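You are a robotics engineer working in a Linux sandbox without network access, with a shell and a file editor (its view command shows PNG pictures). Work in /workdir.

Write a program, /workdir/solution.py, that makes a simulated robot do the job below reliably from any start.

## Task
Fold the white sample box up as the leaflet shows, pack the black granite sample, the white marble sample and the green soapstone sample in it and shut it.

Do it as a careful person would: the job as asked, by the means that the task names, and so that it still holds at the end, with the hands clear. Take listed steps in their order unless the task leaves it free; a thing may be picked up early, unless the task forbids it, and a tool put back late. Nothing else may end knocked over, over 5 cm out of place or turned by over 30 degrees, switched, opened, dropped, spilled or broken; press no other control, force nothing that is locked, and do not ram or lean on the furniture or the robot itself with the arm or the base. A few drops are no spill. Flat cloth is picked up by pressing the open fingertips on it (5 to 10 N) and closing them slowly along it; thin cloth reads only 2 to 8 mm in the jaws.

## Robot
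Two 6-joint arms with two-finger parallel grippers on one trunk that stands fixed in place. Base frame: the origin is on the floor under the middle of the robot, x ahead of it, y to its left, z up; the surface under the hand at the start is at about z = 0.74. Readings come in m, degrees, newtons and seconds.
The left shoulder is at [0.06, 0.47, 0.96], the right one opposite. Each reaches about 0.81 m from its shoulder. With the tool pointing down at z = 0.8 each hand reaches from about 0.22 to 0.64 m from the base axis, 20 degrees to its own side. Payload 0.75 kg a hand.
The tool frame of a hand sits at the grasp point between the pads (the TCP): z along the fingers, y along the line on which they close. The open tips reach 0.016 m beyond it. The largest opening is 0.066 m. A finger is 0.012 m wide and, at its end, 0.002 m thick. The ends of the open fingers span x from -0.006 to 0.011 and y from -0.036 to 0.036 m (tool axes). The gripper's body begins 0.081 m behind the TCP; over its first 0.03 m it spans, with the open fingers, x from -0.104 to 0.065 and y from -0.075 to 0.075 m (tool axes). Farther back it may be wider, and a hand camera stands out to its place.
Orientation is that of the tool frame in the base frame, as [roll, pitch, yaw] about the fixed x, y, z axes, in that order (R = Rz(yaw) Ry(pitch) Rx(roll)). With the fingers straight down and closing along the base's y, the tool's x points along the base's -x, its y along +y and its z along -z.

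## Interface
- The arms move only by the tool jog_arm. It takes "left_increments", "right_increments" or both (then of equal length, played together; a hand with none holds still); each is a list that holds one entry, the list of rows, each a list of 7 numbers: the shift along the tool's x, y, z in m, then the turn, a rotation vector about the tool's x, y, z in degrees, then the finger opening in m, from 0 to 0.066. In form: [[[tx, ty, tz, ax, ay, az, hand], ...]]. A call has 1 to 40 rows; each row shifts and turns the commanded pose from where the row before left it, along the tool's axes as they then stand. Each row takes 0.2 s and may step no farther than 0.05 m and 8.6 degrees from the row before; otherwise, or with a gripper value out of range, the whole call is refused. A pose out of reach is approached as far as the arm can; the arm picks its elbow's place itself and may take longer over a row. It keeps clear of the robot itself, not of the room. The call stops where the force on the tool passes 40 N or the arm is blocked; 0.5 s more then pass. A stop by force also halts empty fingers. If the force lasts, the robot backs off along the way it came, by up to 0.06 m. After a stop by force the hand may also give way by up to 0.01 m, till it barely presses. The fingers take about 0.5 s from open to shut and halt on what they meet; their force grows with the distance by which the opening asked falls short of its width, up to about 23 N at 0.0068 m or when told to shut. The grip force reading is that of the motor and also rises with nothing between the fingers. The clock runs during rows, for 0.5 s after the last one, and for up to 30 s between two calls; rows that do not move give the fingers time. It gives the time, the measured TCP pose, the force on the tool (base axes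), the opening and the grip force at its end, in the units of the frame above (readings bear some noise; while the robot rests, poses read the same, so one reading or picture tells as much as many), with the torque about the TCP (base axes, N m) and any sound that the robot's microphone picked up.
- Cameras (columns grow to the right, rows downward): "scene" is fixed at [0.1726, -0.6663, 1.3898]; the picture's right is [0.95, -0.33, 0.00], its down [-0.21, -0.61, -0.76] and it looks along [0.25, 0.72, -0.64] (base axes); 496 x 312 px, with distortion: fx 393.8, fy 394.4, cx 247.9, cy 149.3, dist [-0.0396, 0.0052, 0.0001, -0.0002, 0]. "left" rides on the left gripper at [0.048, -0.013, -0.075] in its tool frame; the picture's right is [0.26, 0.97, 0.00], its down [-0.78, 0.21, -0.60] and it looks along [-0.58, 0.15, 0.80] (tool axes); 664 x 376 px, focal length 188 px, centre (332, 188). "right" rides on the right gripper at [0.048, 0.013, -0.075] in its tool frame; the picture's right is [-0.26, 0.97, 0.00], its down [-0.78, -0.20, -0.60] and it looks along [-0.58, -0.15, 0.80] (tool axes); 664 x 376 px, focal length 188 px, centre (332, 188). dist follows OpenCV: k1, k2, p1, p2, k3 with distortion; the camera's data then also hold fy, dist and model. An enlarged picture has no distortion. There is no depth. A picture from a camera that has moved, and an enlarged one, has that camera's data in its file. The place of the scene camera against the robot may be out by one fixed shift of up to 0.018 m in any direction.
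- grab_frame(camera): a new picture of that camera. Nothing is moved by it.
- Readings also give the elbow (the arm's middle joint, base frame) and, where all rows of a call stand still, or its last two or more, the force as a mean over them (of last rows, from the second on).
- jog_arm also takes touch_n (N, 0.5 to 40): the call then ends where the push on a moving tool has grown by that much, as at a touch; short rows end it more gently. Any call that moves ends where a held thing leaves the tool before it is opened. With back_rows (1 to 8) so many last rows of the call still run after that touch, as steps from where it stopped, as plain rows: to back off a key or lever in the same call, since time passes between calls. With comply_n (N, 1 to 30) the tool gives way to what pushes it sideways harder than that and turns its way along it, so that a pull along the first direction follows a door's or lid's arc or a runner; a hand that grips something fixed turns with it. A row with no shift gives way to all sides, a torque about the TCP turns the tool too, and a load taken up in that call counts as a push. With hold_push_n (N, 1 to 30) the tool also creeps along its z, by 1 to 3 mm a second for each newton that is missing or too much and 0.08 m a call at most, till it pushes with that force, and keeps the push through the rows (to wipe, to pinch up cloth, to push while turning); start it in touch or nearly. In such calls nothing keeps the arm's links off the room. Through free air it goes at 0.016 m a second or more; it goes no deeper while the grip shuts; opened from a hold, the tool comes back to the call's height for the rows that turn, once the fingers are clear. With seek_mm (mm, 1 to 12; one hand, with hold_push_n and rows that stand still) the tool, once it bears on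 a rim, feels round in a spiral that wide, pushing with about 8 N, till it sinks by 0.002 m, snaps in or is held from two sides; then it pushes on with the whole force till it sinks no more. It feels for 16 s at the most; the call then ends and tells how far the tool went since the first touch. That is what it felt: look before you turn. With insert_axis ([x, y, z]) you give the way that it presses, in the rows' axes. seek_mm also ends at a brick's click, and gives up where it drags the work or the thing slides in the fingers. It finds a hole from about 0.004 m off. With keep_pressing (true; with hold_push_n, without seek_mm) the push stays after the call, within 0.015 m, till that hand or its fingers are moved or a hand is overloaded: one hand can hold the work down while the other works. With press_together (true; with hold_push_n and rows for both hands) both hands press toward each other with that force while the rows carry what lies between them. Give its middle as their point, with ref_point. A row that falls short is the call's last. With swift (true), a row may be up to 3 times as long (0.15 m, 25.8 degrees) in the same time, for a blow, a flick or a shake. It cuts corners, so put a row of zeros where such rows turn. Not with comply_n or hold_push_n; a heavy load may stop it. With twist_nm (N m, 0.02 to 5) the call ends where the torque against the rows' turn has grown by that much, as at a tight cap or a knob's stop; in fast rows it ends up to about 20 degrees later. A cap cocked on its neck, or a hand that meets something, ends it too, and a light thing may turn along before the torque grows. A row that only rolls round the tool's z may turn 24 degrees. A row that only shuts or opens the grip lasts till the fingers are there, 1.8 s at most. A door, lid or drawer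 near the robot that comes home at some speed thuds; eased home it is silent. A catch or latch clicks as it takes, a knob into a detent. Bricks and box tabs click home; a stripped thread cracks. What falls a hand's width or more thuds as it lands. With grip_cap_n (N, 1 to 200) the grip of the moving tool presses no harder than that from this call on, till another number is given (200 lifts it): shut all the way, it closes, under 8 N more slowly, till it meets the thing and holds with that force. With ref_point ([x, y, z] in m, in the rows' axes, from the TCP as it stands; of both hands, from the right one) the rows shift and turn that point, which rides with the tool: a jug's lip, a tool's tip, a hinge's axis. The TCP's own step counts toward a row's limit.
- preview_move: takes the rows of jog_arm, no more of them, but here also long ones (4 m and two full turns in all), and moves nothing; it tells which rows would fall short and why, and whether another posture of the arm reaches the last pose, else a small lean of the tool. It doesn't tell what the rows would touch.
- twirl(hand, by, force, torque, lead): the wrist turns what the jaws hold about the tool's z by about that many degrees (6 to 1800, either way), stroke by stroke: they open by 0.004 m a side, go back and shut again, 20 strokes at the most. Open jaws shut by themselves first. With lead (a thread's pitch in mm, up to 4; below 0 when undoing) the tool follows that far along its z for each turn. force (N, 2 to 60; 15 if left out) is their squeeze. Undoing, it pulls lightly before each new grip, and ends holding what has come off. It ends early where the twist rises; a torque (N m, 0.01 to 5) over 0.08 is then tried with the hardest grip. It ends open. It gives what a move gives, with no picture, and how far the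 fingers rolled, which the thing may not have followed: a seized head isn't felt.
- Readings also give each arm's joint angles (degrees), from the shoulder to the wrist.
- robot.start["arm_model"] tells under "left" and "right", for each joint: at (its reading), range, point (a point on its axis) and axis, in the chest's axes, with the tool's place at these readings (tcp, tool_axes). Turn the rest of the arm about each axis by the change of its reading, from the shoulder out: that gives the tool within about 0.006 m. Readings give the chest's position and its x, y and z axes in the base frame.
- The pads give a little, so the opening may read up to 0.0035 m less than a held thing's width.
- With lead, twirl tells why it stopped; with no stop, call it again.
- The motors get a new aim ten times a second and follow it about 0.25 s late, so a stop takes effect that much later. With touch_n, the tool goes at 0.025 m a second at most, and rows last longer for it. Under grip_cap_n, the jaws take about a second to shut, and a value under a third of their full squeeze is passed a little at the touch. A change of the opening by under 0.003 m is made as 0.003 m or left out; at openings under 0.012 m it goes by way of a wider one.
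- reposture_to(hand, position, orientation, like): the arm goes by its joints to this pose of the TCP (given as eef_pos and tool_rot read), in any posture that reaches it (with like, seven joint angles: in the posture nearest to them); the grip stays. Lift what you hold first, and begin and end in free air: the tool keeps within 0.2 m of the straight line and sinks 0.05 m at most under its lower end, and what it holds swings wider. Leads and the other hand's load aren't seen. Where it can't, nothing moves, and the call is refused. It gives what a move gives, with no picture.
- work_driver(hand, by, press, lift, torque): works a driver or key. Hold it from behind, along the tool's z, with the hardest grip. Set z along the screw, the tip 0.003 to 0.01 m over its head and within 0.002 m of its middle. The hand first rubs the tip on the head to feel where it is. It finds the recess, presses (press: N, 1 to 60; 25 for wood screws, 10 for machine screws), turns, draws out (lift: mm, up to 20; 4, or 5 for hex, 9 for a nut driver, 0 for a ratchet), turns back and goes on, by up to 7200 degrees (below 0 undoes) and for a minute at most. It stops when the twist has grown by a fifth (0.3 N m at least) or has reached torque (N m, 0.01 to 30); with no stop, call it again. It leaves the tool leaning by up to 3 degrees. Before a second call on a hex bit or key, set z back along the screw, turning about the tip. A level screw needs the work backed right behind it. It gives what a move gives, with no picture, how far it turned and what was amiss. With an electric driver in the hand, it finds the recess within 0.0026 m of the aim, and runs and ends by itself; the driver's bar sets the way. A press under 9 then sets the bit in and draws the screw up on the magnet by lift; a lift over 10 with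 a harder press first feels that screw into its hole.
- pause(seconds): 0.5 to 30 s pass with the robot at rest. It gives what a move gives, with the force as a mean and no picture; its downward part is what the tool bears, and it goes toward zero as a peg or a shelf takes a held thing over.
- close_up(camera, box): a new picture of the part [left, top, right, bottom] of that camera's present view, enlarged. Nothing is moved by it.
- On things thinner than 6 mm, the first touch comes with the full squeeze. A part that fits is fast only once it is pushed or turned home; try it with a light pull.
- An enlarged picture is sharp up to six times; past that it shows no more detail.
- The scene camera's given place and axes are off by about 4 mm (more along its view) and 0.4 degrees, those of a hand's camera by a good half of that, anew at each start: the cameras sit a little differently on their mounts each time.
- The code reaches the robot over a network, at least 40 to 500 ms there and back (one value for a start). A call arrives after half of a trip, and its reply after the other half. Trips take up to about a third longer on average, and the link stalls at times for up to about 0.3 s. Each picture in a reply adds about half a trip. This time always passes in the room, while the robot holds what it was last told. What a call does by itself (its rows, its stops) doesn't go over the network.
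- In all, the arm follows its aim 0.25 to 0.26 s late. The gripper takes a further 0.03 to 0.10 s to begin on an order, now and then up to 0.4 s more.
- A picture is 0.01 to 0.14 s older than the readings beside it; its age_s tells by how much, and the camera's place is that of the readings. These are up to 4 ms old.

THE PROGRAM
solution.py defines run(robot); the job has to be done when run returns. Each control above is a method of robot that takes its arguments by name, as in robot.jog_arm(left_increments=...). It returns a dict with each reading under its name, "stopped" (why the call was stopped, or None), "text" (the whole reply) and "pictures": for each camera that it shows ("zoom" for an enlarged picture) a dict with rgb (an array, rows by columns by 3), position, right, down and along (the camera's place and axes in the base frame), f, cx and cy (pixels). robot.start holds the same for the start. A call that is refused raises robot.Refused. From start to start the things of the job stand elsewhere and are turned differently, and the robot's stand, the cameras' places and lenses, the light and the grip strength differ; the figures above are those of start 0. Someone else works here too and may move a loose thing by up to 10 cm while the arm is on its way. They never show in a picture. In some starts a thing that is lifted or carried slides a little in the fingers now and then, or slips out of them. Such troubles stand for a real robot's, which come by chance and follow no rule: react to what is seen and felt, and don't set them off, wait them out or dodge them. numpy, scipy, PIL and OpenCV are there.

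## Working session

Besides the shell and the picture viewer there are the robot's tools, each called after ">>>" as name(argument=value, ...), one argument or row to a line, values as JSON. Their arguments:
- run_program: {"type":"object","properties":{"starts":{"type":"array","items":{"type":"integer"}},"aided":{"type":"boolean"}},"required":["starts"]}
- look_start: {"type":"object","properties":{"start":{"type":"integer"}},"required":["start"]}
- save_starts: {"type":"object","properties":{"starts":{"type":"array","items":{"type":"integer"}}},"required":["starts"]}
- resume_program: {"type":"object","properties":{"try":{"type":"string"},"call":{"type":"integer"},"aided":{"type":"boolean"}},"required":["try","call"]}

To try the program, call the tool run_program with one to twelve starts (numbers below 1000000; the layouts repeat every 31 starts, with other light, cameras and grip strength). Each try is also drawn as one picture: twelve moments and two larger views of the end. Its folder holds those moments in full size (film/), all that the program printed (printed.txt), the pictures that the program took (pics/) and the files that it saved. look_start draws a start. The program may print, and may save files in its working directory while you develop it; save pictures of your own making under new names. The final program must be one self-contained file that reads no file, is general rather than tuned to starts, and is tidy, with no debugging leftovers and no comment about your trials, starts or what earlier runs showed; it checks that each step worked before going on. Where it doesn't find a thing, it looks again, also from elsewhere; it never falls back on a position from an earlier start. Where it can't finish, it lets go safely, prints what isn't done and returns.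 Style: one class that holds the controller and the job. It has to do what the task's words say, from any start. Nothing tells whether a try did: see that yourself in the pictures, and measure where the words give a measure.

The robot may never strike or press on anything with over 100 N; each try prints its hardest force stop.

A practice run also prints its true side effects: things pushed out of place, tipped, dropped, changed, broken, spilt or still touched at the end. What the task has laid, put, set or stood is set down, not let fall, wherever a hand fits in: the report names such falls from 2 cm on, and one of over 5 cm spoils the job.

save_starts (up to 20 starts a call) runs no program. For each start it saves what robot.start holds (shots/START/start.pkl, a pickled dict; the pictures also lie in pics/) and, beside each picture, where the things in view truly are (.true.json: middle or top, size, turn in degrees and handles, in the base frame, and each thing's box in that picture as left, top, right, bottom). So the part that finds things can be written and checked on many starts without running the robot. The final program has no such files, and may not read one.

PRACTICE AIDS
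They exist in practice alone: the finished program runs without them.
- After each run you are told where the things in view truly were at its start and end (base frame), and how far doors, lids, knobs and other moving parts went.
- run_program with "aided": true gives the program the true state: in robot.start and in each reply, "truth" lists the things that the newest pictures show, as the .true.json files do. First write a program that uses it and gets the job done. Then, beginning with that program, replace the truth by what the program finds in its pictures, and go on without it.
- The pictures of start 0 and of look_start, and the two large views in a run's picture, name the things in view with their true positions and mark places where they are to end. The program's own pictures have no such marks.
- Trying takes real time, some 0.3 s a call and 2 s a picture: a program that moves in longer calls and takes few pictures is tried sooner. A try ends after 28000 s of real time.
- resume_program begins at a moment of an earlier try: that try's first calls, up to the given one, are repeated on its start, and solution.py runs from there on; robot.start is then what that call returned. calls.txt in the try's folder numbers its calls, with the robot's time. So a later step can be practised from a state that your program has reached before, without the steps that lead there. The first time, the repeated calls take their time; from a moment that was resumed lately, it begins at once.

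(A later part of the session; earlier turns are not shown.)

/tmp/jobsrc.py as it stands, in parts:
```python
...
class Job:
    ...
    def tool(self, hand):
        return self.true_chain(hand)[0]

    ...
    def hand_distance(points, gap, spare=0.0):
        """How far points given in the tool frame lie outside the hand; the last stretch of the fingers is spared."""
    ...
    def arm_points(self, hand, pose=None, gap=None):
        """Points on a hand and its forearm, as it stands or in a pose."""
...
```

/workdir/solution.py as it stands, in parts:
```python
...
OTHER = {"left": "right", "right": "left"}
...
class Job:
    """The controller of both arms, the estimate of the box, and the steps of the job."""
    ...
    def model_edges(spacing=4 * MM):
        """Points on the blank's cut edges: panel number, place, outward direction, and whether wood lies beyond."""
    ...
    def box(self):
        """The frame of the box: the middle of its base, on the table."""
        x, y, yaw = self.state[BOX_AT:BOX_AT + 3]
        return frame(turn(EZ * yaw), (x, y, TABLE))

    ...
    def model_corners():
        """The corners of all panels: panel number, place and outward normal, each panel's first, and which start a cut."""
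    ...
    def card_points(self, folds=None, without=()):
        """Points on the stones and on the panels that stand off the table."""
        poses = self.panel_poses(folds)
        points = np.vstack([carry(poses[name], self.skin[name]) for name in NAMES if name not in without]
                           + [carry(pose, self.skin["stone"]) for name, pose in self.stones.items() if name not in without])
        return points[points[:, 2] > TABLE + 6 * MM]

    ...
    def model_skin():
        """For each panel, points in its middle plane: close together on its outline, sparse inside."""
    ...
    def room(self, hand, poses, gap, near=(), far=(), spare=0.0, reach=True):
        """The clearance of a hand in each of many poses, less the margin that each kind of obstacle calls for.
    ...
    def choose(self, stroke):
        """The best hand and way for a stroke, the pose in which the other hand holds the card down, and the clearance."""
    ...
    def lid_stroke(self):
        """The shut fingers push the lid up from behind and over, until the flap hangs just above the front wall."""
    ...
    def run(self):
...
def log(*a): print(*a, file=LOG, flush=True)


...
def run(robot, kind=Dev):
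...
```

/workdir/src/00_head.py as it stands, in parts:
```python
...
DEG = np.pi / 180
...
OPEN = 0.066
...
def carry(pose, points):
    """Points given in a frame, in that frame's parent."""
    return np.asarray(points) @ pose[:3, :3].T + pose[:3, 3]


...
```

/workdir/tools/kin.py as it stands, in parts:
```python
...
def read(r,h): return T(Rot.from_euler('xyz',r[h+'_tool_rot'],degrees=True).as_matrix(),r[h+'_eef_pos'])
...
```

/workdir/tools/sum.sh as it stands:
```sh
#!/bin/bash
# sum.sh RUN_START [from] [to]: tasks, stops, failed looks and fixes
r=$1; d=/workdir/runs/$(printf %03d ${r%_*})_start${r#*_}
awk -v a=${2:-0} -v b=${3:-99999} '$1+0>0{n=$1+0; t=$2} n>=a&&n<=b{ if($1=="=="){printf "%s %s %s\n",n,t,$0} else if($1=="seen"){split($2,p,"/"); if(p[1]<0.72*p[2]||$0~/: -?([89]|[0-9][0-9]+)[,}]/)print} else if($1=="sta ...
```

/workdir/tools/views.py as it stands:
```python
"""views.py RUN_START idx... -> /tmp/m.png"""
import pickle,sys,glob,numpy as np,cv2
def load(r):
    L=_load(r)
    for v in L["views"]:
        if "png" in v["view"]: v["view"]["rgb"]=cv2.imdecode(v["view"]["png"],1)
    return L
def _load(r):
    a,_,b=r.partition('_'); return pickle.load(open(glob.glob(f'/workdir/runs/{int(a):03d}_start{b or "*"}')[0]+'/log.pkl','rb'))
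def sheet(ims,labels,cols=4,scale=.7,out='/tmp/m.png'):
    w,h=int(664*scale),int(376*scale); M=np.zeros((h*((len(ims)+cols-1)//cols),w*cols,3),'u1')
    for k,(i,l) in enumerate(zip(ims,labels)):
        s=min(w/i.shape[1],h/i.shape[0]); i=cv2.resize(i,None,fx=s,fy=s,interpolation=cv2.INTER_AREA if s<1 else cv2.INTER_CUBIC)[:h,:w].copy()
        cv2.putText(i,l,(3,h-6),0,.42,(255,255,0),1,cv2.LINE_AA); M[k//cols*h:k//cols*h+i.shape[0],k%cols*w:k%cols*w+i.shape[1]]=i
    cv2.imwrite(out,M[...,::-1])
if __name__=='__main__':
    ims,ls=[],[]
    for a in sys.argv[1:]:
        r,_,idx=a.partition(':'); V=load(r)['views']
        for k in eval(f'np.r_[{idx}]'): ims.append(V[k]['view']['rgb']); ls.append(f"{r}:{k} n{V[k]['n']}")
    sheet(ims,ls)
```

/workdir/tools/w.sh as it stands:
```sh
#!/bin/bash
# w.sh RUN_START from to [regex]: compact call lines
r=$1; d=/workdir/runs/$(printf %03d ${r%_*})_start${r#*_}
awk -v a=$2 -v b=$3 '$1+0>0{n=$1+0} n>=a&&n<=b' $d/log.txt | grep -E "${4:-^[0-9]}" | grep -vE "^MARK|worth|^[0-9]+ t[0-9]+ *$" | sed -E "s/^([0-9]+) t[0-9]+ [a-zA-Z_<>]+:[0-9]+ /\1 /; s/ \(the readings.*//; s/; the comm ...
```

View /workdir/runs/052_start12/film.png

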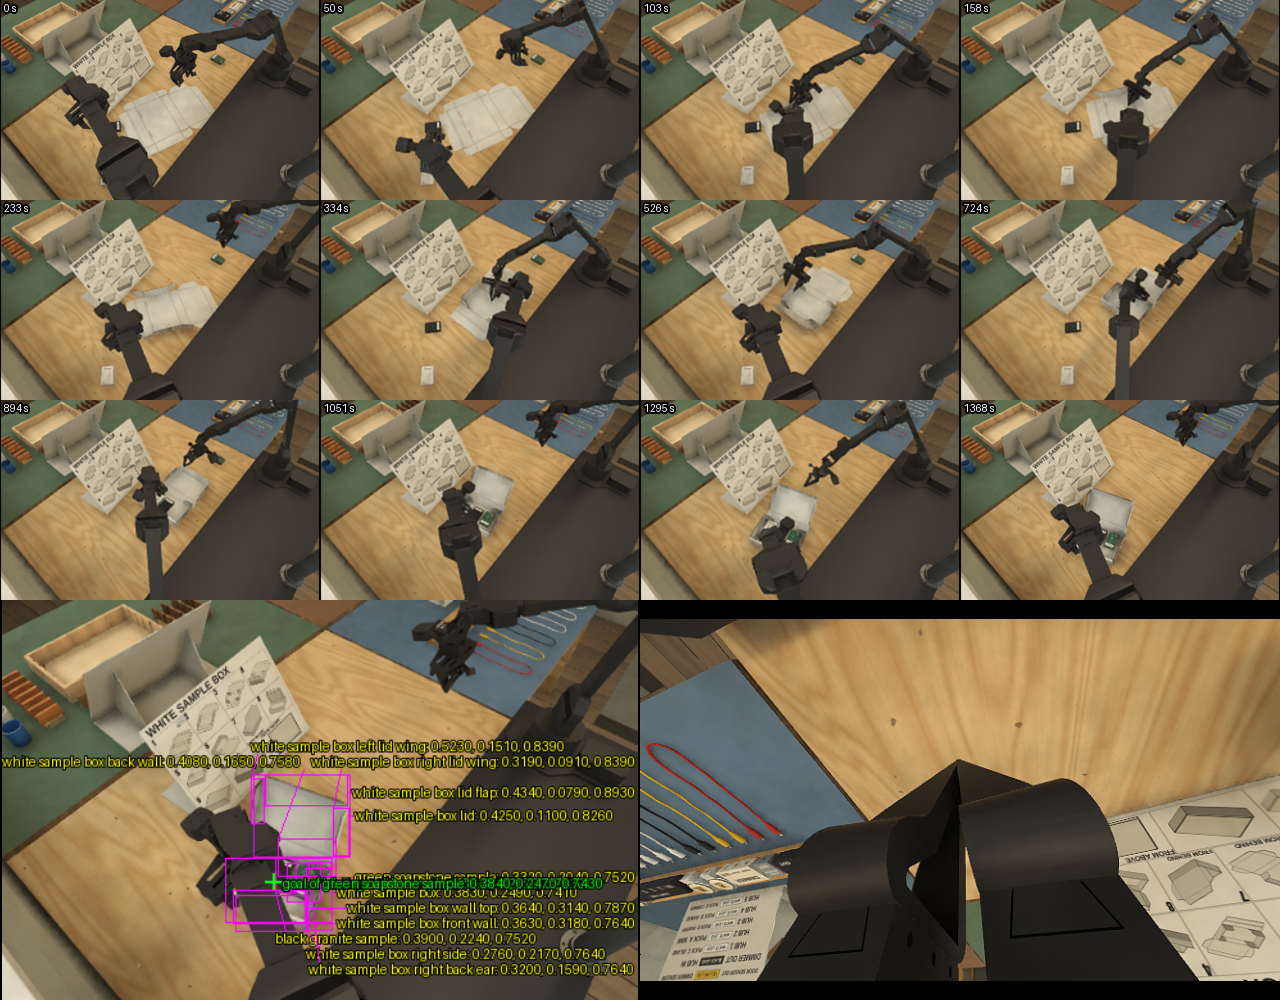

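```bash
cd /workdir && cat tools/lib.py | head -40; cat > /tmp/q.py <<'EOF'
import sys; sys.path.insert(0,'/workdir/tools')
import pickle,zlib,runpy,os,numpy as np
os.chdir('/tmp')
G=runpy.run_path('/workdir/solution.py'); globals().update({k:v for k,v in G.items() if k[0]!='_'})
def at(run,mark):
    r,st=run.split('_'); L=pickle.load(open(f'/workdir/runs/{int(r):03d}_start{st}/log.pkl','rb'))
    job=Job.__new__(Job); job.cramped=[]; job.__dict__.update(pickle.loads(zlib.decompress(L['marks'][str(mark)][1])))
    job.edges,job.skin,job.corners=job.model_edges(),job.model_skin(),job.model_corners()
    return job,L
EOF
cp /tmp/q.py tools/q.py; cat > /tmp/t.py <<'EOF'
exec(open('/workdir/tools/q.py').read())
job,L=at('52_12',391)
s=job.lid_stroke(); hand,k,hold,room=job.choose(s)
print(hand,room); print((np.linalg.inv(job.box())@hold)[:3]*[10,10,10,1000])
for f in s['folds']: print(f, job.room(OTHER[hand],hold[None],0.0,job.card_points(f,("front","top","inner")))*1e3)
print((np.linalg.inv(job.box())@s['ways'][k,-1])[:3]*[10,10,10,1000])
EOF
python3 /tmp/t.py
```

```text
"""offline harness: the Job class without a robot"""
import glob,pickle,json,sys,time,numpy as np
sys.path.insert(0,'/workdir/tools')
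from views import load,sheet
src="".join(open(f).read() for f in sorted(glob.glob('/workdir/src/*.py')))
open('/tmp/jobsrc.py','w').write(src+"\nVERBOSE=[0]\ndef log(*a):\n    if VERBOSE[0]: print(*a)\n")
sys.path.insert(0,'/tmp')
from jobsrc import *
np.set_printoptions(precision=1, suppress=True, linewidth=200)
class NoRobot:
    def __init__(s,start): s.start=start
def shot(i):
    S=pickle.load(open(f'/workdir/shots/{i}/start.pkl','rb'));T={}
    for c in ['scene','left','right']:
        for t in json.load(open(f'/workdir/shots/{i}/pics/000_{c}.true.json'))['things']: T[t['name']]=t
    return Job(NoRobot(S)),S,T
def overlay(rgb,*masks):
    im=rgb.copy()
    for m,c in zip(masks,((255,0,0),(0,255,0),(0,120,255),(255,0,255),(255,255,0),(0,255,255))):
        m=m.astype('u1'); im[(m-cv2.erode(m,np.ones((3,3),'u1')))>0]=c
    return im
def ev(e): return np.repeat((np.clip(e,-1,1)*127+128).astype('u1')[...,None],3,2)
def old(j,v):
    """puts a job in the state of a logged view; returns the prepared view"""
    st,cov=v['state'],v['cov']
    if len(st)!=STATE_SIZE: k=np.r_[0:30,36:len(st)]; st,cov=st[k],cov[np.ix_(k,k)]
    j.state,j.cov,j.joints=st.copy(),cov.copy(),dict(v['joints']); j.reply={h+'_finger_gap':g for h,g in v['gaps'].items()}
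    h=v['view'].get('camera') or v['view']['hand']; j.seen_at=dict(j.joints)
    return j.prepare(h,v['view'])
right 0.009574150666594505
[[ -0.1 -10.    0.   40. ]
 [ -9.8   0.1   2.1 -66.9]
 [ -2.1   0.   -9.8  64.6]]
{'back': np.float64(13.634881150207832), 'lid': np.float64(0.47450958960405926)} [13.3]
{'back': np.float64(13.634881150207832), 'lid': np.float64(0.47450958960405926)} [13.3]
{'back': np.float64(13.634881150207832), 'lid': np.float64(0.47450958960405926)} [13.3]
{'back': np.float64(26.362400958506527), 'lid': np.float64(0.47450958960405926)} [13.3]
{'back': np.float64(39.08992076680522), 'lid': np.float64(0.47450958960405926)} [13.3]
{'back': np.float64(51.817440575103916), 'lid': np.float64(0.47450958960405926)} [13.3]
{'back': np.float64(64.54496038340261), 'lid': np.float64(0.47450958960405926)} [13.3]
{'back': np.float64(77.2724801917013), 'lid': np.float64(0.47450958960405926)} [13.3]
{'back': np.float64(90.0), 'lid': np.float64(0.47450958960405926)} [13.3]
{'back': 90, 'lid': np.float64(20.0)} [-3.2]
{'back': 90, 'lid': np.float64(31.0)} [9.6]
{'back': 90, 'lid': np.float64(42.0)} [0.4]
[[ 0.1 10.  -0.1  0.1]
 [ 6.7 -0.1 -7.4 18.4]
 [-7.4  0.  -6.7 65.9]]
```

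```bash
cd /workdir && for s in 1 7; do bash tools/sum.sh 52_$s | cut -c1-420; echo; done; n=$(awk '$1+0>0{n=$1+0} /== shut the lid 0/{print n; exit}' runs/052_start7/log.txt);  tools/w.sh 52_7 $((n+1)) $((n+42)) "^[0-9]|choose|UPSET|==|folds|seen|found"
```

```text
 stone err [-1. -4. 0.] 2
 stone err [-2. -1.5 0. ] 0
 stone err [3. 3. 0.] -2
 stone err [ 2. -1. 0.] -2
 stone err [2. 0.5 0. ] 0
16 t50 sideL 0; 44 t117 == place the box 0; 45 t120 sideR 0;
69 hook L tip 70,0,21 miss 2,0,11 F -6,2,2 g33.6 sideR=143.3 front earR=-22.7 back earR=-22.9 box 436,60,143 !! left force at 40 N
77 t206 == place the box 0;
 station [440.1 54. 142.1] [420. 150. 145.] 2.26 2.68
87 t245 front earR 0; 102 t291 front earL 0; 117 t335 back earL 0; 131 t375 back earR 0;
 station [423.2 148. 144.4] [460. 100. 145.] -8.72 0.32
155 t449 inner 0; 184 t525 == tuck the inner wall down 0;
 station [459. 100. 144.9] [440. 50. 145.] 2.10 2.74
 seen 62/64 v32 [ 1.5 0. -0.4] {front: 4, top: -3, front earR: -11}
219 nudge L tip -20,-65,4 miss 0,3,-4 F -9,1,-1 g12.2 front=89.5 top=77.3 inner=101.5 sideL=88.5 box 438,48,145 !! left held thing left the tool; the commanded pose is no
224 nudge L tip -20,-66,5 miss 0,1,-2 F 2,0,26 g8.5 !! heard: click, click
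233 t651 == place the box 0;
 station [438.5 50.7 144.3] [480. 50. 152.] 4.81 5.72
244 t700 wingL 0; 271 t778 wingL 1; 281 t801 wingL 2; 291 t822 wingR 0;
325 travel L tip 62,113,118 miss 50,127,19 F 6,-2,-1 g66.0 box 480,50,153 !! left arm was blocked; the commanded pose is now the measured one
330 free_hands R tip -31,147,41 miss -2,17,-59 F -3,-6,0 g0.0 box 479,48,153 !! right force at 40 N
333 t938 flap 0; 358 t998 == place the box 0;
 station [481.7 48.5 153.7] [380. 50. 180.] 2.77 4.85
370 t1048 == pack the black granite sample 0;
 stone err [ 5. -1. 0.] -1
 stone err [1.5 0. 0. ] -2
388 t1085 == pack the white marble sample 0;
 stone err [ 2. -3. 0.] -1
403 t1117 == pack the green soapstone sample 0;
 seen 16/56 v57 [ 0.2 2.3 -1.4] {top: 3}
 seen 34/50 v59 [ 1.5 -0.6 -0.4] {top: 3, inner: -3}
 stone err [-0.5 -1.5 0. ] 0
420 t1150 == pack the green soapstone sample 1;
 seen 31/52 v61 [ 0.6 -1.4 -0.3] {top: 3}
 stone err [ 1.5 -0.5 0. ] 0
 stone err [15.5 5.5 0. ] 89
436 t1182 == lift the lid 0;
 seen 103/104 v64 [ 0.8 -1.3 -0.1] {top: -9, inner: 9}
 seen 183/186 v65 [ 2.6 -1.1 -0.5] {top: -10, inner: 10}
FIX [ 2.6 -1.1 -0.5] {top: -10, inner: 10}
450 t1223 == shut the lid 0;
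 seen 77/93 v68 [ 5. -0. -0.5] {top: -10, inner: 10}
FIX [ 5. -0. -0.5] {top: -10, inner: 10}
END {front: 89.4, top: 92.3, inner: 86.8, back: 87.6, lid: 93.7, flap: 85.9, sideR: 89.4, wingR: 93.6, sideL: 89.4} cpu 171

 stone err [3. 4.5 0. ] 1
 stone err [-1.5 5.5 0. ] -1
 stone err [-15. 7. 0.] 1
 stone err [-1.5 8. 0. ] 4
 stone err [-6. 4. 0.] -1
 stone err [-2.5 2. 0. ] 2
14 t39 sideL 0; 34 t88 sideL 1;
45 press R tip -124,49,13 miss 1,3,2 F -1,12,1 g60.1 sideL=5.1 !! right force at 40 N
64 t161 == place the box 0;
 station [361. 106.2 145.4] [400. 100. 145.] 1.68 1.75
76 t199 sideR 0;
98 hook L tip 70,1,20 miss 2,1,10 F 3,-1,4 g20.5 sideR=150.2 front earR=-44.5 back earR=-44.5 box 404,98,145 !! left force at 40 N
106 t266 == place the box 0; 107 t270 front earR 0; 121 t326 front earL 0; 136 t366 front earL 1; 147 t394 back earL 0; 161 t434 back earR 0;
 station [399.4 100.9 144.2] [440. 100. 152.] -8.48 0.33
185 t504 inner 0;
 seen 196/214 v31 [-4.2 3.7 0.7] {front: 3, top: -8, inner: 5}
216 t579 == tuck the inner wall down 0;
 station [440.8 97.7 151.7] [420. 50. 145.] 2.16 2.74
 seen 120/141 v32 [-5.9 3. 0.4] {front: 4, top: -8, inner: 5}
 seen 185/190 v33 [-3.4 3. 0.1] {top: -8, inner: 5}
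 seen 55/59 v34 [-5.5 2.6 0.3] {top: -8, inner: 5}
 seen 65/75 v35 [-4.6 3.2 0.4] {front: 4, top: -8, inner: 5, front earL: -3}
 seen 75/78 v36 [-6.7 7.7 0.7] {front: 4, top: -8, inner: 5, front earR: -5}
264 t690 == click the tabs home 0;
268 press_tabs L tip 4,-67,47 miss 4,-0,-1 F 5,0,8 g0.0 top=80.6 inner=98.3 !! heard: click, click
271 t706 == place the box 0;
 station [423.5 51.4 146.6] [460. 50. 159.] 4.00 5.66
282 t749 wingL 0; 312 t819 wingL 1; 323 t840 wingL 2; 333 t861 wingR 0;
 station [459. 51.4 158.7] [460. 100. 159.] -8.00 0.74
368 t955 flap 0; 393 t1029 == place the box 0;
 station [460.6 97.4 159.9] [380. 50. 180.] 4.36 4.87
 seen 16/24 v57 [-8.2 4.3 0.4] {}
405 t1081 == pack the black granite sample 0;
 stone err [-8.5 3. 0. ] 1
 stone err [-4.5 3.5 0. ] -1
422 t1119 == pack the white marble sample 0;
 stone err [-8.5 3. 0. ] 0
 stone err [14.5 6. 0. ] 2
437 t1148 == pack the green soapstone sample 0;
 stone err [-3.5 2.5 0. ] 1
 stone err [-2.5 2. 0. ] 0
454 t1180 == lift the lid 0;
 seen 154/157 v69 [-4.5 3.1 0.5] {top: -8, inner: 8}
468 t1215 == shut the lid 0;
 seen 6/15 v70 [-4.2 0.2 0.8] {top: -8, inner: 8}
 seen 43/45 v71 [-5.7 4.2 -0.3] {top: -8, inner: 8, flap: 5}
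 seen 81/94 v72 [-1.1 2.9 0.3] {top: -9, inner: 8}
FIX [-1.1 2.9 0.3] {top: -9}
END {front: 89.3, top: 90.5, inner: 88.6, back: 87.3, lid: 93.1, flap: 86.4, sideR: 89.6, wingR: 92.8, sideL: 89.5} cpu 186

469 go 
 choose right [ 0.1 -7.4 -6.7] room 9.8 [-40. -68. 48.] [-0. 4.1 -9.1]
470 let_go L tip -3,-69,104 miss -2,-1,-4 F -1,0,-5 g0.0 
471 travel L tip -43,-66,65 miss -3,2,2 F 0,0,4 g0.0 
472 set_up L tip -38,-69,46 miss 2,-1,-2 F 1,-0,21 g0.0 
473 travel R tip 3,272,22 miss 3,-3,1 F 5,2,5 g0.0 
474 set_up right 
 seen 6/15 v70 [-4.2 0.2 0.8] {top: -8, inner: 8}
475 swing_lid R tip 3,239,20 miss 3,-0,-1 F 5,3,2 g0.0 
476 swing_lid R tip -7,35,101 miss -7,4,7 F 12,20,15 g0.0 back=90.7 lid=30.8 box 389,51,179 
477 swing_lid L tip -39,-119,64 miss 1,2,-4 F -8,5,-4 g0.0 lid=34.9 flap=51.8 box 390,52,179 
478 go R tip -8,28,90 miss -8,2,2 F 7,7,6 g0.0 lid=40.9 
479 go R tip -8,22,83 miss -8,2,5 F 6,8,7 g0.0 lid=49.9 
480 go R tip -8,17,75 miss -8,1,6 F 4,6,7 g0.0 lid=60.3 
 choose left (-25, -24, 1) room 3.0 
481 travel L tip 20,-42,123 miss -1,-2,-0 F 5,-7,0 g45.6 lid=61.3 
482 set_up left 
 seen 43/45 v71 [-5.7 4.2 -0.3] {top: -8, inner: 8, flap: 5}
483 go L tip 20,-50,97 miss -1,2,2 F -1,2,4 g45.6 lid=62.4 flap=57.4 
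484 go L tip 20,-52,90 miss -1,2,2 F -1,1,4 g45.6 lid=66.2 
485 swing_lid R tip 15,80,22 miss -6,5,-3 F 6,9,4 g0.0 
486 go L tip 20,-45,81 miss -1,-0,-2 F 4,-9,4 g45.9 lid=68.9 flap=68.8 
487 go L tip 20,-36,82 miss -0,1,-1 F 5,-10,3 g45.9 lid=66.9 flap=91.5 
488 go L tip 21,-28,78 miss -0,2,-0 F 4,-9,5 g46.2 lid=68.4 flap=112.7 
489 go L tip 21,-28,69 miss -0,3,-1 F -5,5,-1 g46.2 back=89.7 lid=72.5 flap=113.7 
490 go L tip 21,-31,60 miss 0,3,-0 F -4,6,-1 g46.5 lid=76.6 wingL=87.2 
491 go L tip 23,-42,60 miss 2,1,-2 F 4,-5,4 g57.7 back=90.6 lid=78.6 flap=96.9 box 390,53,178 
492 go L tip 22,-45,67 miss 1,1,-2 F 4,-6,3 g57.7 
493 swing_lid L tip 21,-41,53 miss -0,-6,-6 F 5,-9,4 g29.5 lid=88.4 flap=91.6 box 390,54,178 
494 swing_lid L tip 22,-38,45 miss 1,-2,-5 F -3,7,1 g29.5 lid=92.3 flap=88.0 
495 swing_lid R tip 17,115,85 miss -4,0,-0 F -5,-6,-6 g0.0 flap=87.1 beL=91.3 
496 swing_lid L tip 20,-38,65 miss -1,-2,-5 F 1,1,-7 g29.5 back=87.3 beL=90.1 
497 swing_lid L tip 21,-38,143 miss -0,-2,-6 F 0,-1,-6 g29.5 
498 travel R tip 48,391,217 miss -2,4,3 F -6,-4,1 g0.0 
499 travel L tip 1,70,228 miss 0,-1,-2 F 7,-14,-3 g65.7 
500 look_over left 
 found [388.3 54.2 178.1] {back: 90, lid: 93, flap: 86}
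 seen 81/94 v72 [-1.1 2.9 0.3] {top: -9, inner: 8}
 folds {front: 89, top: 90, inner: 97, back: 90, lid: 93, flap: 86, sideR: 90, feR: 90, beR: 93, wingR: 92, sideL: 90, feL: 90, beL: 92, wingL: 86}
501 travel L tip 72,-269,212 miss 1,2,-2 F -6,5,1 g65.7 
502 travel R tip 53,390,211 miss 1,2,-3 F 6,4,-2 g0.0 
503 _run_code 
504 _run_code scene 
```

```bash
cd /workdir && tools/w.sh 52_1 245 332 "^[0-9]+ t[0-9]+ (raise_panel|hook|set_up|survey|stroke_by|free|recover|look_over|work)|choose|UPSET|==|folds" | sed -E 's/folds.*(wingR.*|wingL.*)/\1/' | grep -v " set_up \(left\|right\)\|let_go" | cut -c1-130
```

```text
245 go 
 choose right (-12, 0, -1, 0) room 8.5 [ 25. 135. 3.] [-5.3 1.6 -8.3]
247 travel L tip 44,20,104 miss 19,-115,86 F 10,-3,1 g0.0 
248 travel L tip 27,138,14 miss 2,3,-4 F 8,-7,4 g0.0 
250 travel R tip -110,193,24 miss 5,-2,-2 F 5,10,2 g65.5 
252 pinch R tip -116,195,6 miss -1,-0,-1 F 0,-2,3 g65.5 
259 pinch R tip -110,196,19 miss -3,1,-0 F -3,-6,-2 g65.8 wingL=18.3 
260 pinch R tip -107,195,42 miss 1,-0,-4 F -0,0,-5 g66.0 
 choose right (-12, 0, -1, 0) room 10.4 [ 24.4 133.9 3. ] [-5.3 1.6 -8.3]
261 travel R tip -125,195,37 miss 1,0,-2 F 7,10,2 g45.0 
263 hook R tip -125,195,8 miss 0,-0,1 F -1,-2,3 g45.0 
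264 hook R tip -118,192,6 miss 1,-3,2 F -12,-12,-2 g45.9 
265 hook R tip -104,193,25 miss -1,-2,1 F -10,-10,-3 g45.7 wingL=56.8 
266 hook R tip -90,194,29 miss -5,-1,1 F -10,-11,-2 g37.0 wingL=88.5 
267 hook R tip -64,195,14 miss 10,0,-4 F -4,-1,5 g26.4 wingL=160.9 
268 hook R tip -47,195,4 miss 26,-0,-3 F -1,3,15 g19.3 wingL=85.0 
269 hook R tip -74,198,78 miss -1,3,-6 F 0,1,-5 g19.3 
270 travel R tip -7,175,155 miss -3,-0,3 F -1,-2,3 g65.8 
271 look_over right 
 wingL: 84}
== fold the wingL 1
272 go 
 choose right (-12, 0, -1, 0) room 10.4 [ 23.8 134.4 3. ] [-5.4 1.6 -8.3]
273 travel R tip -96,196,61 miss 2,1,-3 F 4,8,1 g39.9 
275 hook R tip -97,195,32 miss 0,-0,-1 F 2,2,3 g39.9 
276 hook R tip -79,193,26 miss 12,-2,-3 F -8,-10,-4 g40.0 wingL=114.0 
277 hook R tip -72,195,21 miss 5,-0,-3 F -7,-10,-1 g31.0 wingL=141.0 
278 hook R tip -48,194,4 miss 25,-1,-3 F -3,1,16 g18.7 wingL=86.2 
279 hook R tip -73,197,79 miss 0,2,-5 F -0,-0,-5 g18.7 
280 travel R tip -5,175,154 miss -1,-0,3 F -1,-1,3 g65.5 
281 look_over right 
 wingL: 86}
== fold the wingL 2
282 go 
 choose right (-12, 0, -1, 0) room 10.4 [ 23.7 134.3 3. ] [-5.4 1.6 -8.3]
283 travel R tip -96,194,64 miss 1,-1,0 F 1,2,2 g39.6 
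285 hook R tip -96,194,34 miss 0,-1,1 F 1,2,3 g39.6 
286 hook R tip -79,193,25 miss 12,-2,-4 F -8,-12,-3 g39.9 wingL=114.4 
287 hook R tip -72,194,21 miss 5,-1,-2 F -8,-9,-2 g30.7 wingL=140.8 
288 hook R tip -43,194,4 miss 29,-1,-3 F 0,7,14 g20.1 wingL=87.2 
289 hook R tip -74,197,80 miss -1,2,-4 F -1,-3,-5 g20.1 
290 travel R tip -6,175,154 miss -2,-0,3 F -0,-2,3 g65.5 
291 look_over right 
 wingL: 86}
== fold the wingR 0
292 go 
 choose right (-8, -16, 1, 0) room -2.0 [ 10. 135. 3.] [-1.1 6.1 -7.9]
295 travel L tip 24,114,42 miss 14,-21,24 F 14,-6,2 g0.0 
296 travel L tip 10,137,19 miss 0,2,1 F 12,-3,5 g0.0 
298 travel R tip 118,171,28 miss 3,0,1 F -1,8,3 g65.5 
300 pinch R tip 119,169,8 miss 4,-1,1 F 1,0,2 g65.5 
310 pinch R tip 113,169,20 miss 6,-1,0 F 1,0,-2 g65.5 wingR=18.8 
311 pinch R tip 108,169,46 miss 1,-2,-1 F -0,-5,-5 g65.8 
 choose left (-8, 0, 1, 0) room 8.1 [-25. 135. 3.] [ 4.5 0.1 -8.9]
314 travel R tip -24,134,16 miss 1,-1,-2 F 1,2,3 g0.0 
315 set_up R tip -26,132,5 miss -1,-3,2 F 6,13,26 g0.0 
316 travel L tip 126,174,34 miss 0,-1,-5 F -0,-1,2 g45.4 
318 hook L tip 123,175,7 miss -2,0,-0 F 11,-8,3 g45.4 
319 hook L tip 117,172,4 miss -2,-3,0 F 18,-10,4 g46.4 
320 hook L tip 102,173,22 miss -1,-2,-2 F 19,-10,-1 g46.0 wingR=56.7 box 477,50,153 
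321 hook L tip 86,174,27 miss 1,-1,-1 F 21,-12,4 g37.2 wingR=95.3 
322 hook L tip 71,173,16 miss -3,-2,-2 F 16,-7,6 g26.7 wingR=149.4 
323 hook L tip 65,169,8 miss -7,-6,1 F 20,-8,14 g21.7 wingR=172.0 box 478,50,153 
324 hook L tip 75,174,75 miss 2,-1,-9 F 1,-1,-5 g20.1 wingR=93.7 
325 travel L tip 62,113,118 miss 50,127,19 F 6,-2,-1 g66.0 box 480,50,153 !! 10 (left hand): the arm was blocked
UPSET a move was stopped
326 free_hands R tip -29,131,5 miss -4,-4,2 F -6,-10,18 g0.0 
327 set_gap L tip 64,115,118 miss 3,3,0 F 14,-5,-1 g65.3 
328 free_hands L tip 65,115,130 miss 1,0,2 F 24,-12,-5 g65.5 
329 set_gap R tip -29,131,5 miss -4,-4,2 F -3,-7,18 g0.0 
330 free_hands R tip -31,147,41 miss -2,17,-59 F -3,-6,0 g0.0 box 479,48,153 !! 10 (right hand): the force on the tool passed its 
332 travel L tip 30,173,195 miss 3,1,-14 F 3,-2,-6 g66.0 
```

```bash
cd /workdir && cat > /tmp/t.py <<'EOF'
exec(open('/workdir/tools/q.py').read())
job,L=at('52_1',292)
R={(r['n'],r['h']):r for r in L['rec']}
job.joints['right']=R[315,'right']['q']; job.gap['right']=0.; job.gap['left']=OPEN
B=np.linalg.inv(job.box())
print('right',(B@job.tool('right'))[:3]*[10,10,10,1000])
for n,key in ((324,'q'),(325,'q'),(325,'goal'),(328,'q')):
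    job.joints['left']=R[n,'left'][key]; P=job.tool('left')
    d=job.hand_distance(carry(np.linalg.inv(P),job.arm_points('right')),OPEN); 
    d2=job.hand_distance(carry(np.linalg.inv(job.tool('right')),job.arm_points('left')),0.)
    print(n,key,job.joints['left']/DEG,'d %.0f %.0f'%(d.min()*1e3,d2.min()*1e3), 'at',carry(np.linalg.inv(job.tool('right')),job.arm_points('right')[d.argmin()])*1e3, carry(np.linalg.inv(job.tool('right')),job.arm_points('left')[d2.argmin()])*1e3)
    print((B@P)[:3]*[10,10,10,1000])
EOF
python3 /tmp/t.py; for s in 7 12; do grep -E "hook [LR].*wing" runs/052_start$s/log.txt | sed -E "s/^([0-9]+) t[0-9]+ [a-zA-Z_<>]+:[0-9]+ hook/\1/; s/box.*//" | cut -c1-90; done
```

```text
right [[ -7.6   4.7   4.5 -31.1]
 [  5.3   8.5   0.1 131.4]
 [ -3.8   2.4  -8.9  20.1]]
324 q [ 63.5  59.3  36.8  -2.1  81.5 129.2] d 36 30 at [ -20.   75. -106.] [-47.1 104.7 -62.7]
[[ -0.   10.   -0.9  74.8]
 [ 10.   -0.   -0.1 171.4]
 [ -0.1  -0.9 -10.   91. ]]
325 q [ 50.9  56.5  35.5  16.7  91.1 127.1] d -7 4 at [-106.   22.  -97.] [-105.2    2.8  -92.9]
[[ -2.1   9.7   1.3  58.6]
 [  9.6   1.8   2.3 106.4]
 [  2.    1.7  -9.7 132.2]]
325 goal [ 35.3  57.2  39.2  22.7  88.6 127. ] d 36 39 at [-106.  -22. -145.] [-133.2  -60.9 -154.1]
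[[ -4.9   8.7   1.   11.1]
 [  8.3   4.3   3.5 -21.9]
 [  2.6   2.6  -9.3 112.5]]
328 q [ 51.5  56.6  33.   16.2  93.8 129.1] d -3 5 at [-106.   22.  -97.] [-110.9    9.4 -102.1]
[[ -2.2   9.7   1.3  61.7]
 [  9.6   1.9   2.1 109.3]
 [  1.8   1.8  -9.7 144.2]]
305 R tip -118,192,5 miss 1,-3,2 F -15,-12,-2 g45.9 wingL=19.3 
306 R tip -102,192,26 miss 1,-3,2 F -13,-12,-3 g45.6 wingL=59.9 
307 R tip -89,192,30 miss -4,-3,2 F -12,-11,-4 g37.2 wingL=90.8 
308 R tip -64,194,14 miss 10,-1,-5 F -1,3,3 g26.7 wingL=162.7 
309 R tip -49,192,4 miss 23,-3,-2 F -1,4,16 g19.8 wingL=84.1 
317 R tip -81,192,27 miss 11,-3,-2 F -9,-9,-4 g40.9 wingL=107.7 
318 R tip -76,193,25 miss 3,-2,-0 F -9,-10,-3 g32.9 wingL=127.7 
319 R tip -47,192,4 miss 26,-3,-8 F -3,-1,8 g22.0 wingL=88.1 
320 R tip -48,191,4 miss 24,-4,-3 F -5,-2,15 g18.9 wingL=85.0 
328 R tip -80,192,27 miss 11,-3,-2 F -8,-8,-4 g40.3 wingL=110.9 
329 R tip -70,193,21 miss 7,-2,-2 F -9,-9,-3 g30.4 wingL=143.0 
330 R tip -46,192,4 miss 26,-3,-3 F -1,3,16 g20.8 wingL=86.3 
362 L tip 105,177,22 miss 2,-2,-4 F 15,-8,2 g45.6 wingR=53.8 
363 L tip 89,179,27 miss 4,-1,-3 F 16,-9,4 g36.9 wingR=91.4 
364 L tip 70,178,16 miss -4,-2,-4 F 5,1,4 g26.0 wingR=155.5 
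365 L tip 62,169,9 miss -11,-10,1 F 16,-7,16 g21.4 wingR=172.0 
366 L tip 77,178,76 miss 4,-1,-10 F -0,-0,-4 g20.1 wingR=92.9 
261 R tip -102,195,22 miss 1,0,-2 F -19,-7,-6 g45.7 wingL=58.3 
262 R tip -85,195,27 miss -0,0,-2 F -17,-7,-4 g36.7 wingL=101.5 
263 R tip -66,195,12 miss 8,0,-6 F -3,1,5 g26.3 wingL=163.4 
264 R tip -63,194,8 miss 9,-1,2 F -6,1,19 g19.4 wingL=172.0 
265 R tip -71,196,80 miss 2,1,-4 F -1,0,-5 g19.4 wingL=94.4 
288 R tip 103,215,23 miss 0,0,-1 F 6,-1,-9 g45.7 wingR=56.7 
289 R tip 89,215,28 miss 4,-0,-0 F 12,5,5 g37.4 wingR=90.0 
290 R tip 73,215,16 miss -1,0,-2 F 9,3,4 g27.4 wingR=150.1 
291 R tip 66,216,8 miss -6,1,2 F 13,7,19 g20.9 wingR=172.0 
292 R tip 74,216,82 miss 1,1,-2 F -0,0,-6 g19.4 wingR=91.6 
```

```bash
cd /workdir && tools/w.sh 52_1 404 436 "^[0-9]|choose|UPSET|==|stone" | cut -c1-130; tools/w.sh 52_7 14 48 "^[0-9].*(press|pinch|set_gap)|choose|UPSET|==|roll|found" | cut -c1-130
```

```text
404 go 
 choose right (0, 1, -1, 62, 0) room 2.7 
405 travel L tip 61,-285,218 miss 0,-5,4 F -8,4,2 g66.0 
406 travel R tip 36,372,67 miss 0,-2,-0 F -1,-1,3 g65.5 
407 set_up right 
408 travel R tip 75,135,214 miss 0,5,-3 F 4,7,-3 g65.5 
409 look_over right 
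 choose right (0, 1, -1, 62, 0) room 2.6 
410 travel R tip 35,370,68 miss -3,-4,1 F -5,-4,-3 g65.5 
411 set_up right 
 stone green [ 341.5 -325.5 28. ] filled 0.57 shown 1.02 ring -1.00
 stone err [-0.5 -1.5 0. ] 0
412 pack R tip 40,375,7 miss 0,-2,0 F -1,1,3 g65.5 
413 pack R tip 40,375,7 miss 0,-1,-0 F 6,2,2 g29.8 
414 set_gap R tip 39,375,7 miss -0,-1,-0 F 4,2,2 g29.8 
UPSET the green soapstone sample is not in the hand
415 set_gap L tip 61,-286,217 miss 1,-7,3 F -4,2,1 g66.0 
416 free_hands L tip 61,-287,228 miss 0,-1,1 F 0,-0,-5 g66.0 
417 set_gap R tip 38,375,7 miss -1,-1,-0 F 4,1,2 g29.8 
418 free_hands R tip 39,376,100 miss 1,1,0 F -0,-1,-5 g29.8 
419 travel L tip 6,-6,137 miss -1,-2,-4 F 14,-12,-0 g66.0 
420 look_over left 
== pack the green soapstone sample 1
421 go 
 choose right (0, 1, -1, 62, 0) room 2.7 
422 travel L tip 59,-279,216 miss 0,1,2 F -7,4,1 g66.0 
423 travel R tip 39,374,68 miss -1,0,1 F -2,-0,3 g65.8 
424 set_up right 
 stone green [ 384.5 -292.5 28. ] filled 0.46 shown 1.02 ring -0.97
 stone err [ 1.5 -0.5 0. ] 0
425 pack R tip -3,342,7 miss 0,0,-0 F -0,1,3 g65.8 
426 pack R tip -3,343,7 miss 0,0,-0 F -3,-0,0 g49.5 
427 set_gap R tip -3,343,7 miss 0,0,-0 F -2,-0,-0 g49.5 
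428 carry_along R tip -2,343,75 miss 1,1,-2 F 0,0,-7 g49.5 
429 carry_along R tip 60,1,76 miss -2,1,-4 F -2,-4,-1 g49.5 
430 pack right 
431 carry_along R tip 61,2,30 miss -1,2,-2 F -0,-1,1 g49.5 
432 carry_along R tip 61,2,9 miss -1,3,0 F 6,12,10 g49.5 
433 set_gap R tip 61,4,2 miss -1,6,-7 F 7,14,7 g54.3 sideR=88.5 box 382,51,180 
434 pack R tip 63,3,69 miss 0,4,-11 F -4,-9,-4 g54.4 
435 set_gap R tip 62,1,73 miss -0,3,-7 F -5,-9,-3 g66.0 
436 pack right 
 stone green [334.5 53.5 -2. ] filled 0.61 shown 0.77 ring -0.53
 stone err [15.5 5.5 0. ] 89
== lift the lid 0
 found [360.1 110.8 145.4] {}
== fold the sideL 0
 choose right (-50, 8, -1, 0) room 9.3 [ 25. -40. 3.] [-0.6 4.5 -8.9]
17 set_up L tip 25,-41,4 miss 0,-1,1 F 8,-1,28 g0.0 
19 set_up right 
20 pinch R tip -126,44,10 miss 2,-2,3 F 1,0,3 g66.0 
21 settle R tip -127,46,6 miss 1,0,-1 F 3,19,4 g66.0 
22 settle R tip -128,45,9 miss -0,-1,2 F 1,6,-3 g66.0 
23 settle R tip -128,45,10 miss 0,-1,2 F -1,-2,-2 g66.0 
24 press R tip -126,47,2 miss 2,2,0 F -6,-10,15 g66.0 
 roll -2.4 grip 0.1 force 31
25 press R tip -126,47,2 miss 2,2,0 F -6,7,20 g66.0 
 roll -2.3 grip 0.1 force 35
26 set_gap R tip -125,48,2 miss 3,2,0 F -8,-12,20 g62.0 box 368,106,145 
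27 press R tip -125,48,6 miss 1,2,-0 F -7,-15,25 g61.4 sideL=9.2 
 roll 4.9 grip 15.1 force 35
28 press R tip -118,48,10 miss 6,3,-2 F -7,6,33 g49.6 sideL=0.0 
 roll 14.2 grip 0.0 force 32
29 pinch R tip -125,47,13 miss -0,1,-1 F -0,-4,-4 g65.7 
30 pinch R tip -122,46,39 miss 2,1,-2 F 1,-9,-6 g65.7 
31 let_go L tip 27,-41,60 miss 1,-0,-3 F -1,0,-6 g0.0 box 368,105,145 
 found [363.8 108.3 145.3] {sideL: 6}
== fold the sideL 1
 choose right (-50, 8, -1, 0) room 9.5 [ 25. -40. 3.] [-0.6 4.5 -8.9]
37 set_up L tip 25,-41,4 miss 0,-1,1 F 6,-2,28 g0.0 
39 set_up right 
40 pinch R tip -127,45,8 miss 1,-0,1 F 1,1,2 g65.7 
41 press R tip -127,47,2 miss 2,2,0 F -8,-14,14 g66.0 
 roll -2.3 grip 1.1 force 31
42 press R tip -126,47,3 miss 2,2,1 F -6,0,20 g65.7 
 roll -2.3 grip 0.1 force 35
43 set_gap R tip -125,48,2 miss 3,2,0 F -7,-4,21 g62.0 
44 press R tip -125,48,6 miss 1,2,0 F -8,-13,24 g61.7 sideL=10.4 
 roll 4.9 grip 14.9 force 35
45 press R tip -124,49,13 miss 1,3,2 F -1,12,1 g60.1 sideL=5.1 !! 10 (right hand): the force on the tool passed its limit at 40 N
46 pinch R tip -124,48,13 miss -0,-1,-3 F -0,-8,-6 g66.0 
47 pinch R tip -124,49,39 miss -0,1,-4 F 0,-1,-6 g66.0 
48 let_go L tip 27,-41,58 miss 3,-1,-5 F 1,-1,-6 g0.0 
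```

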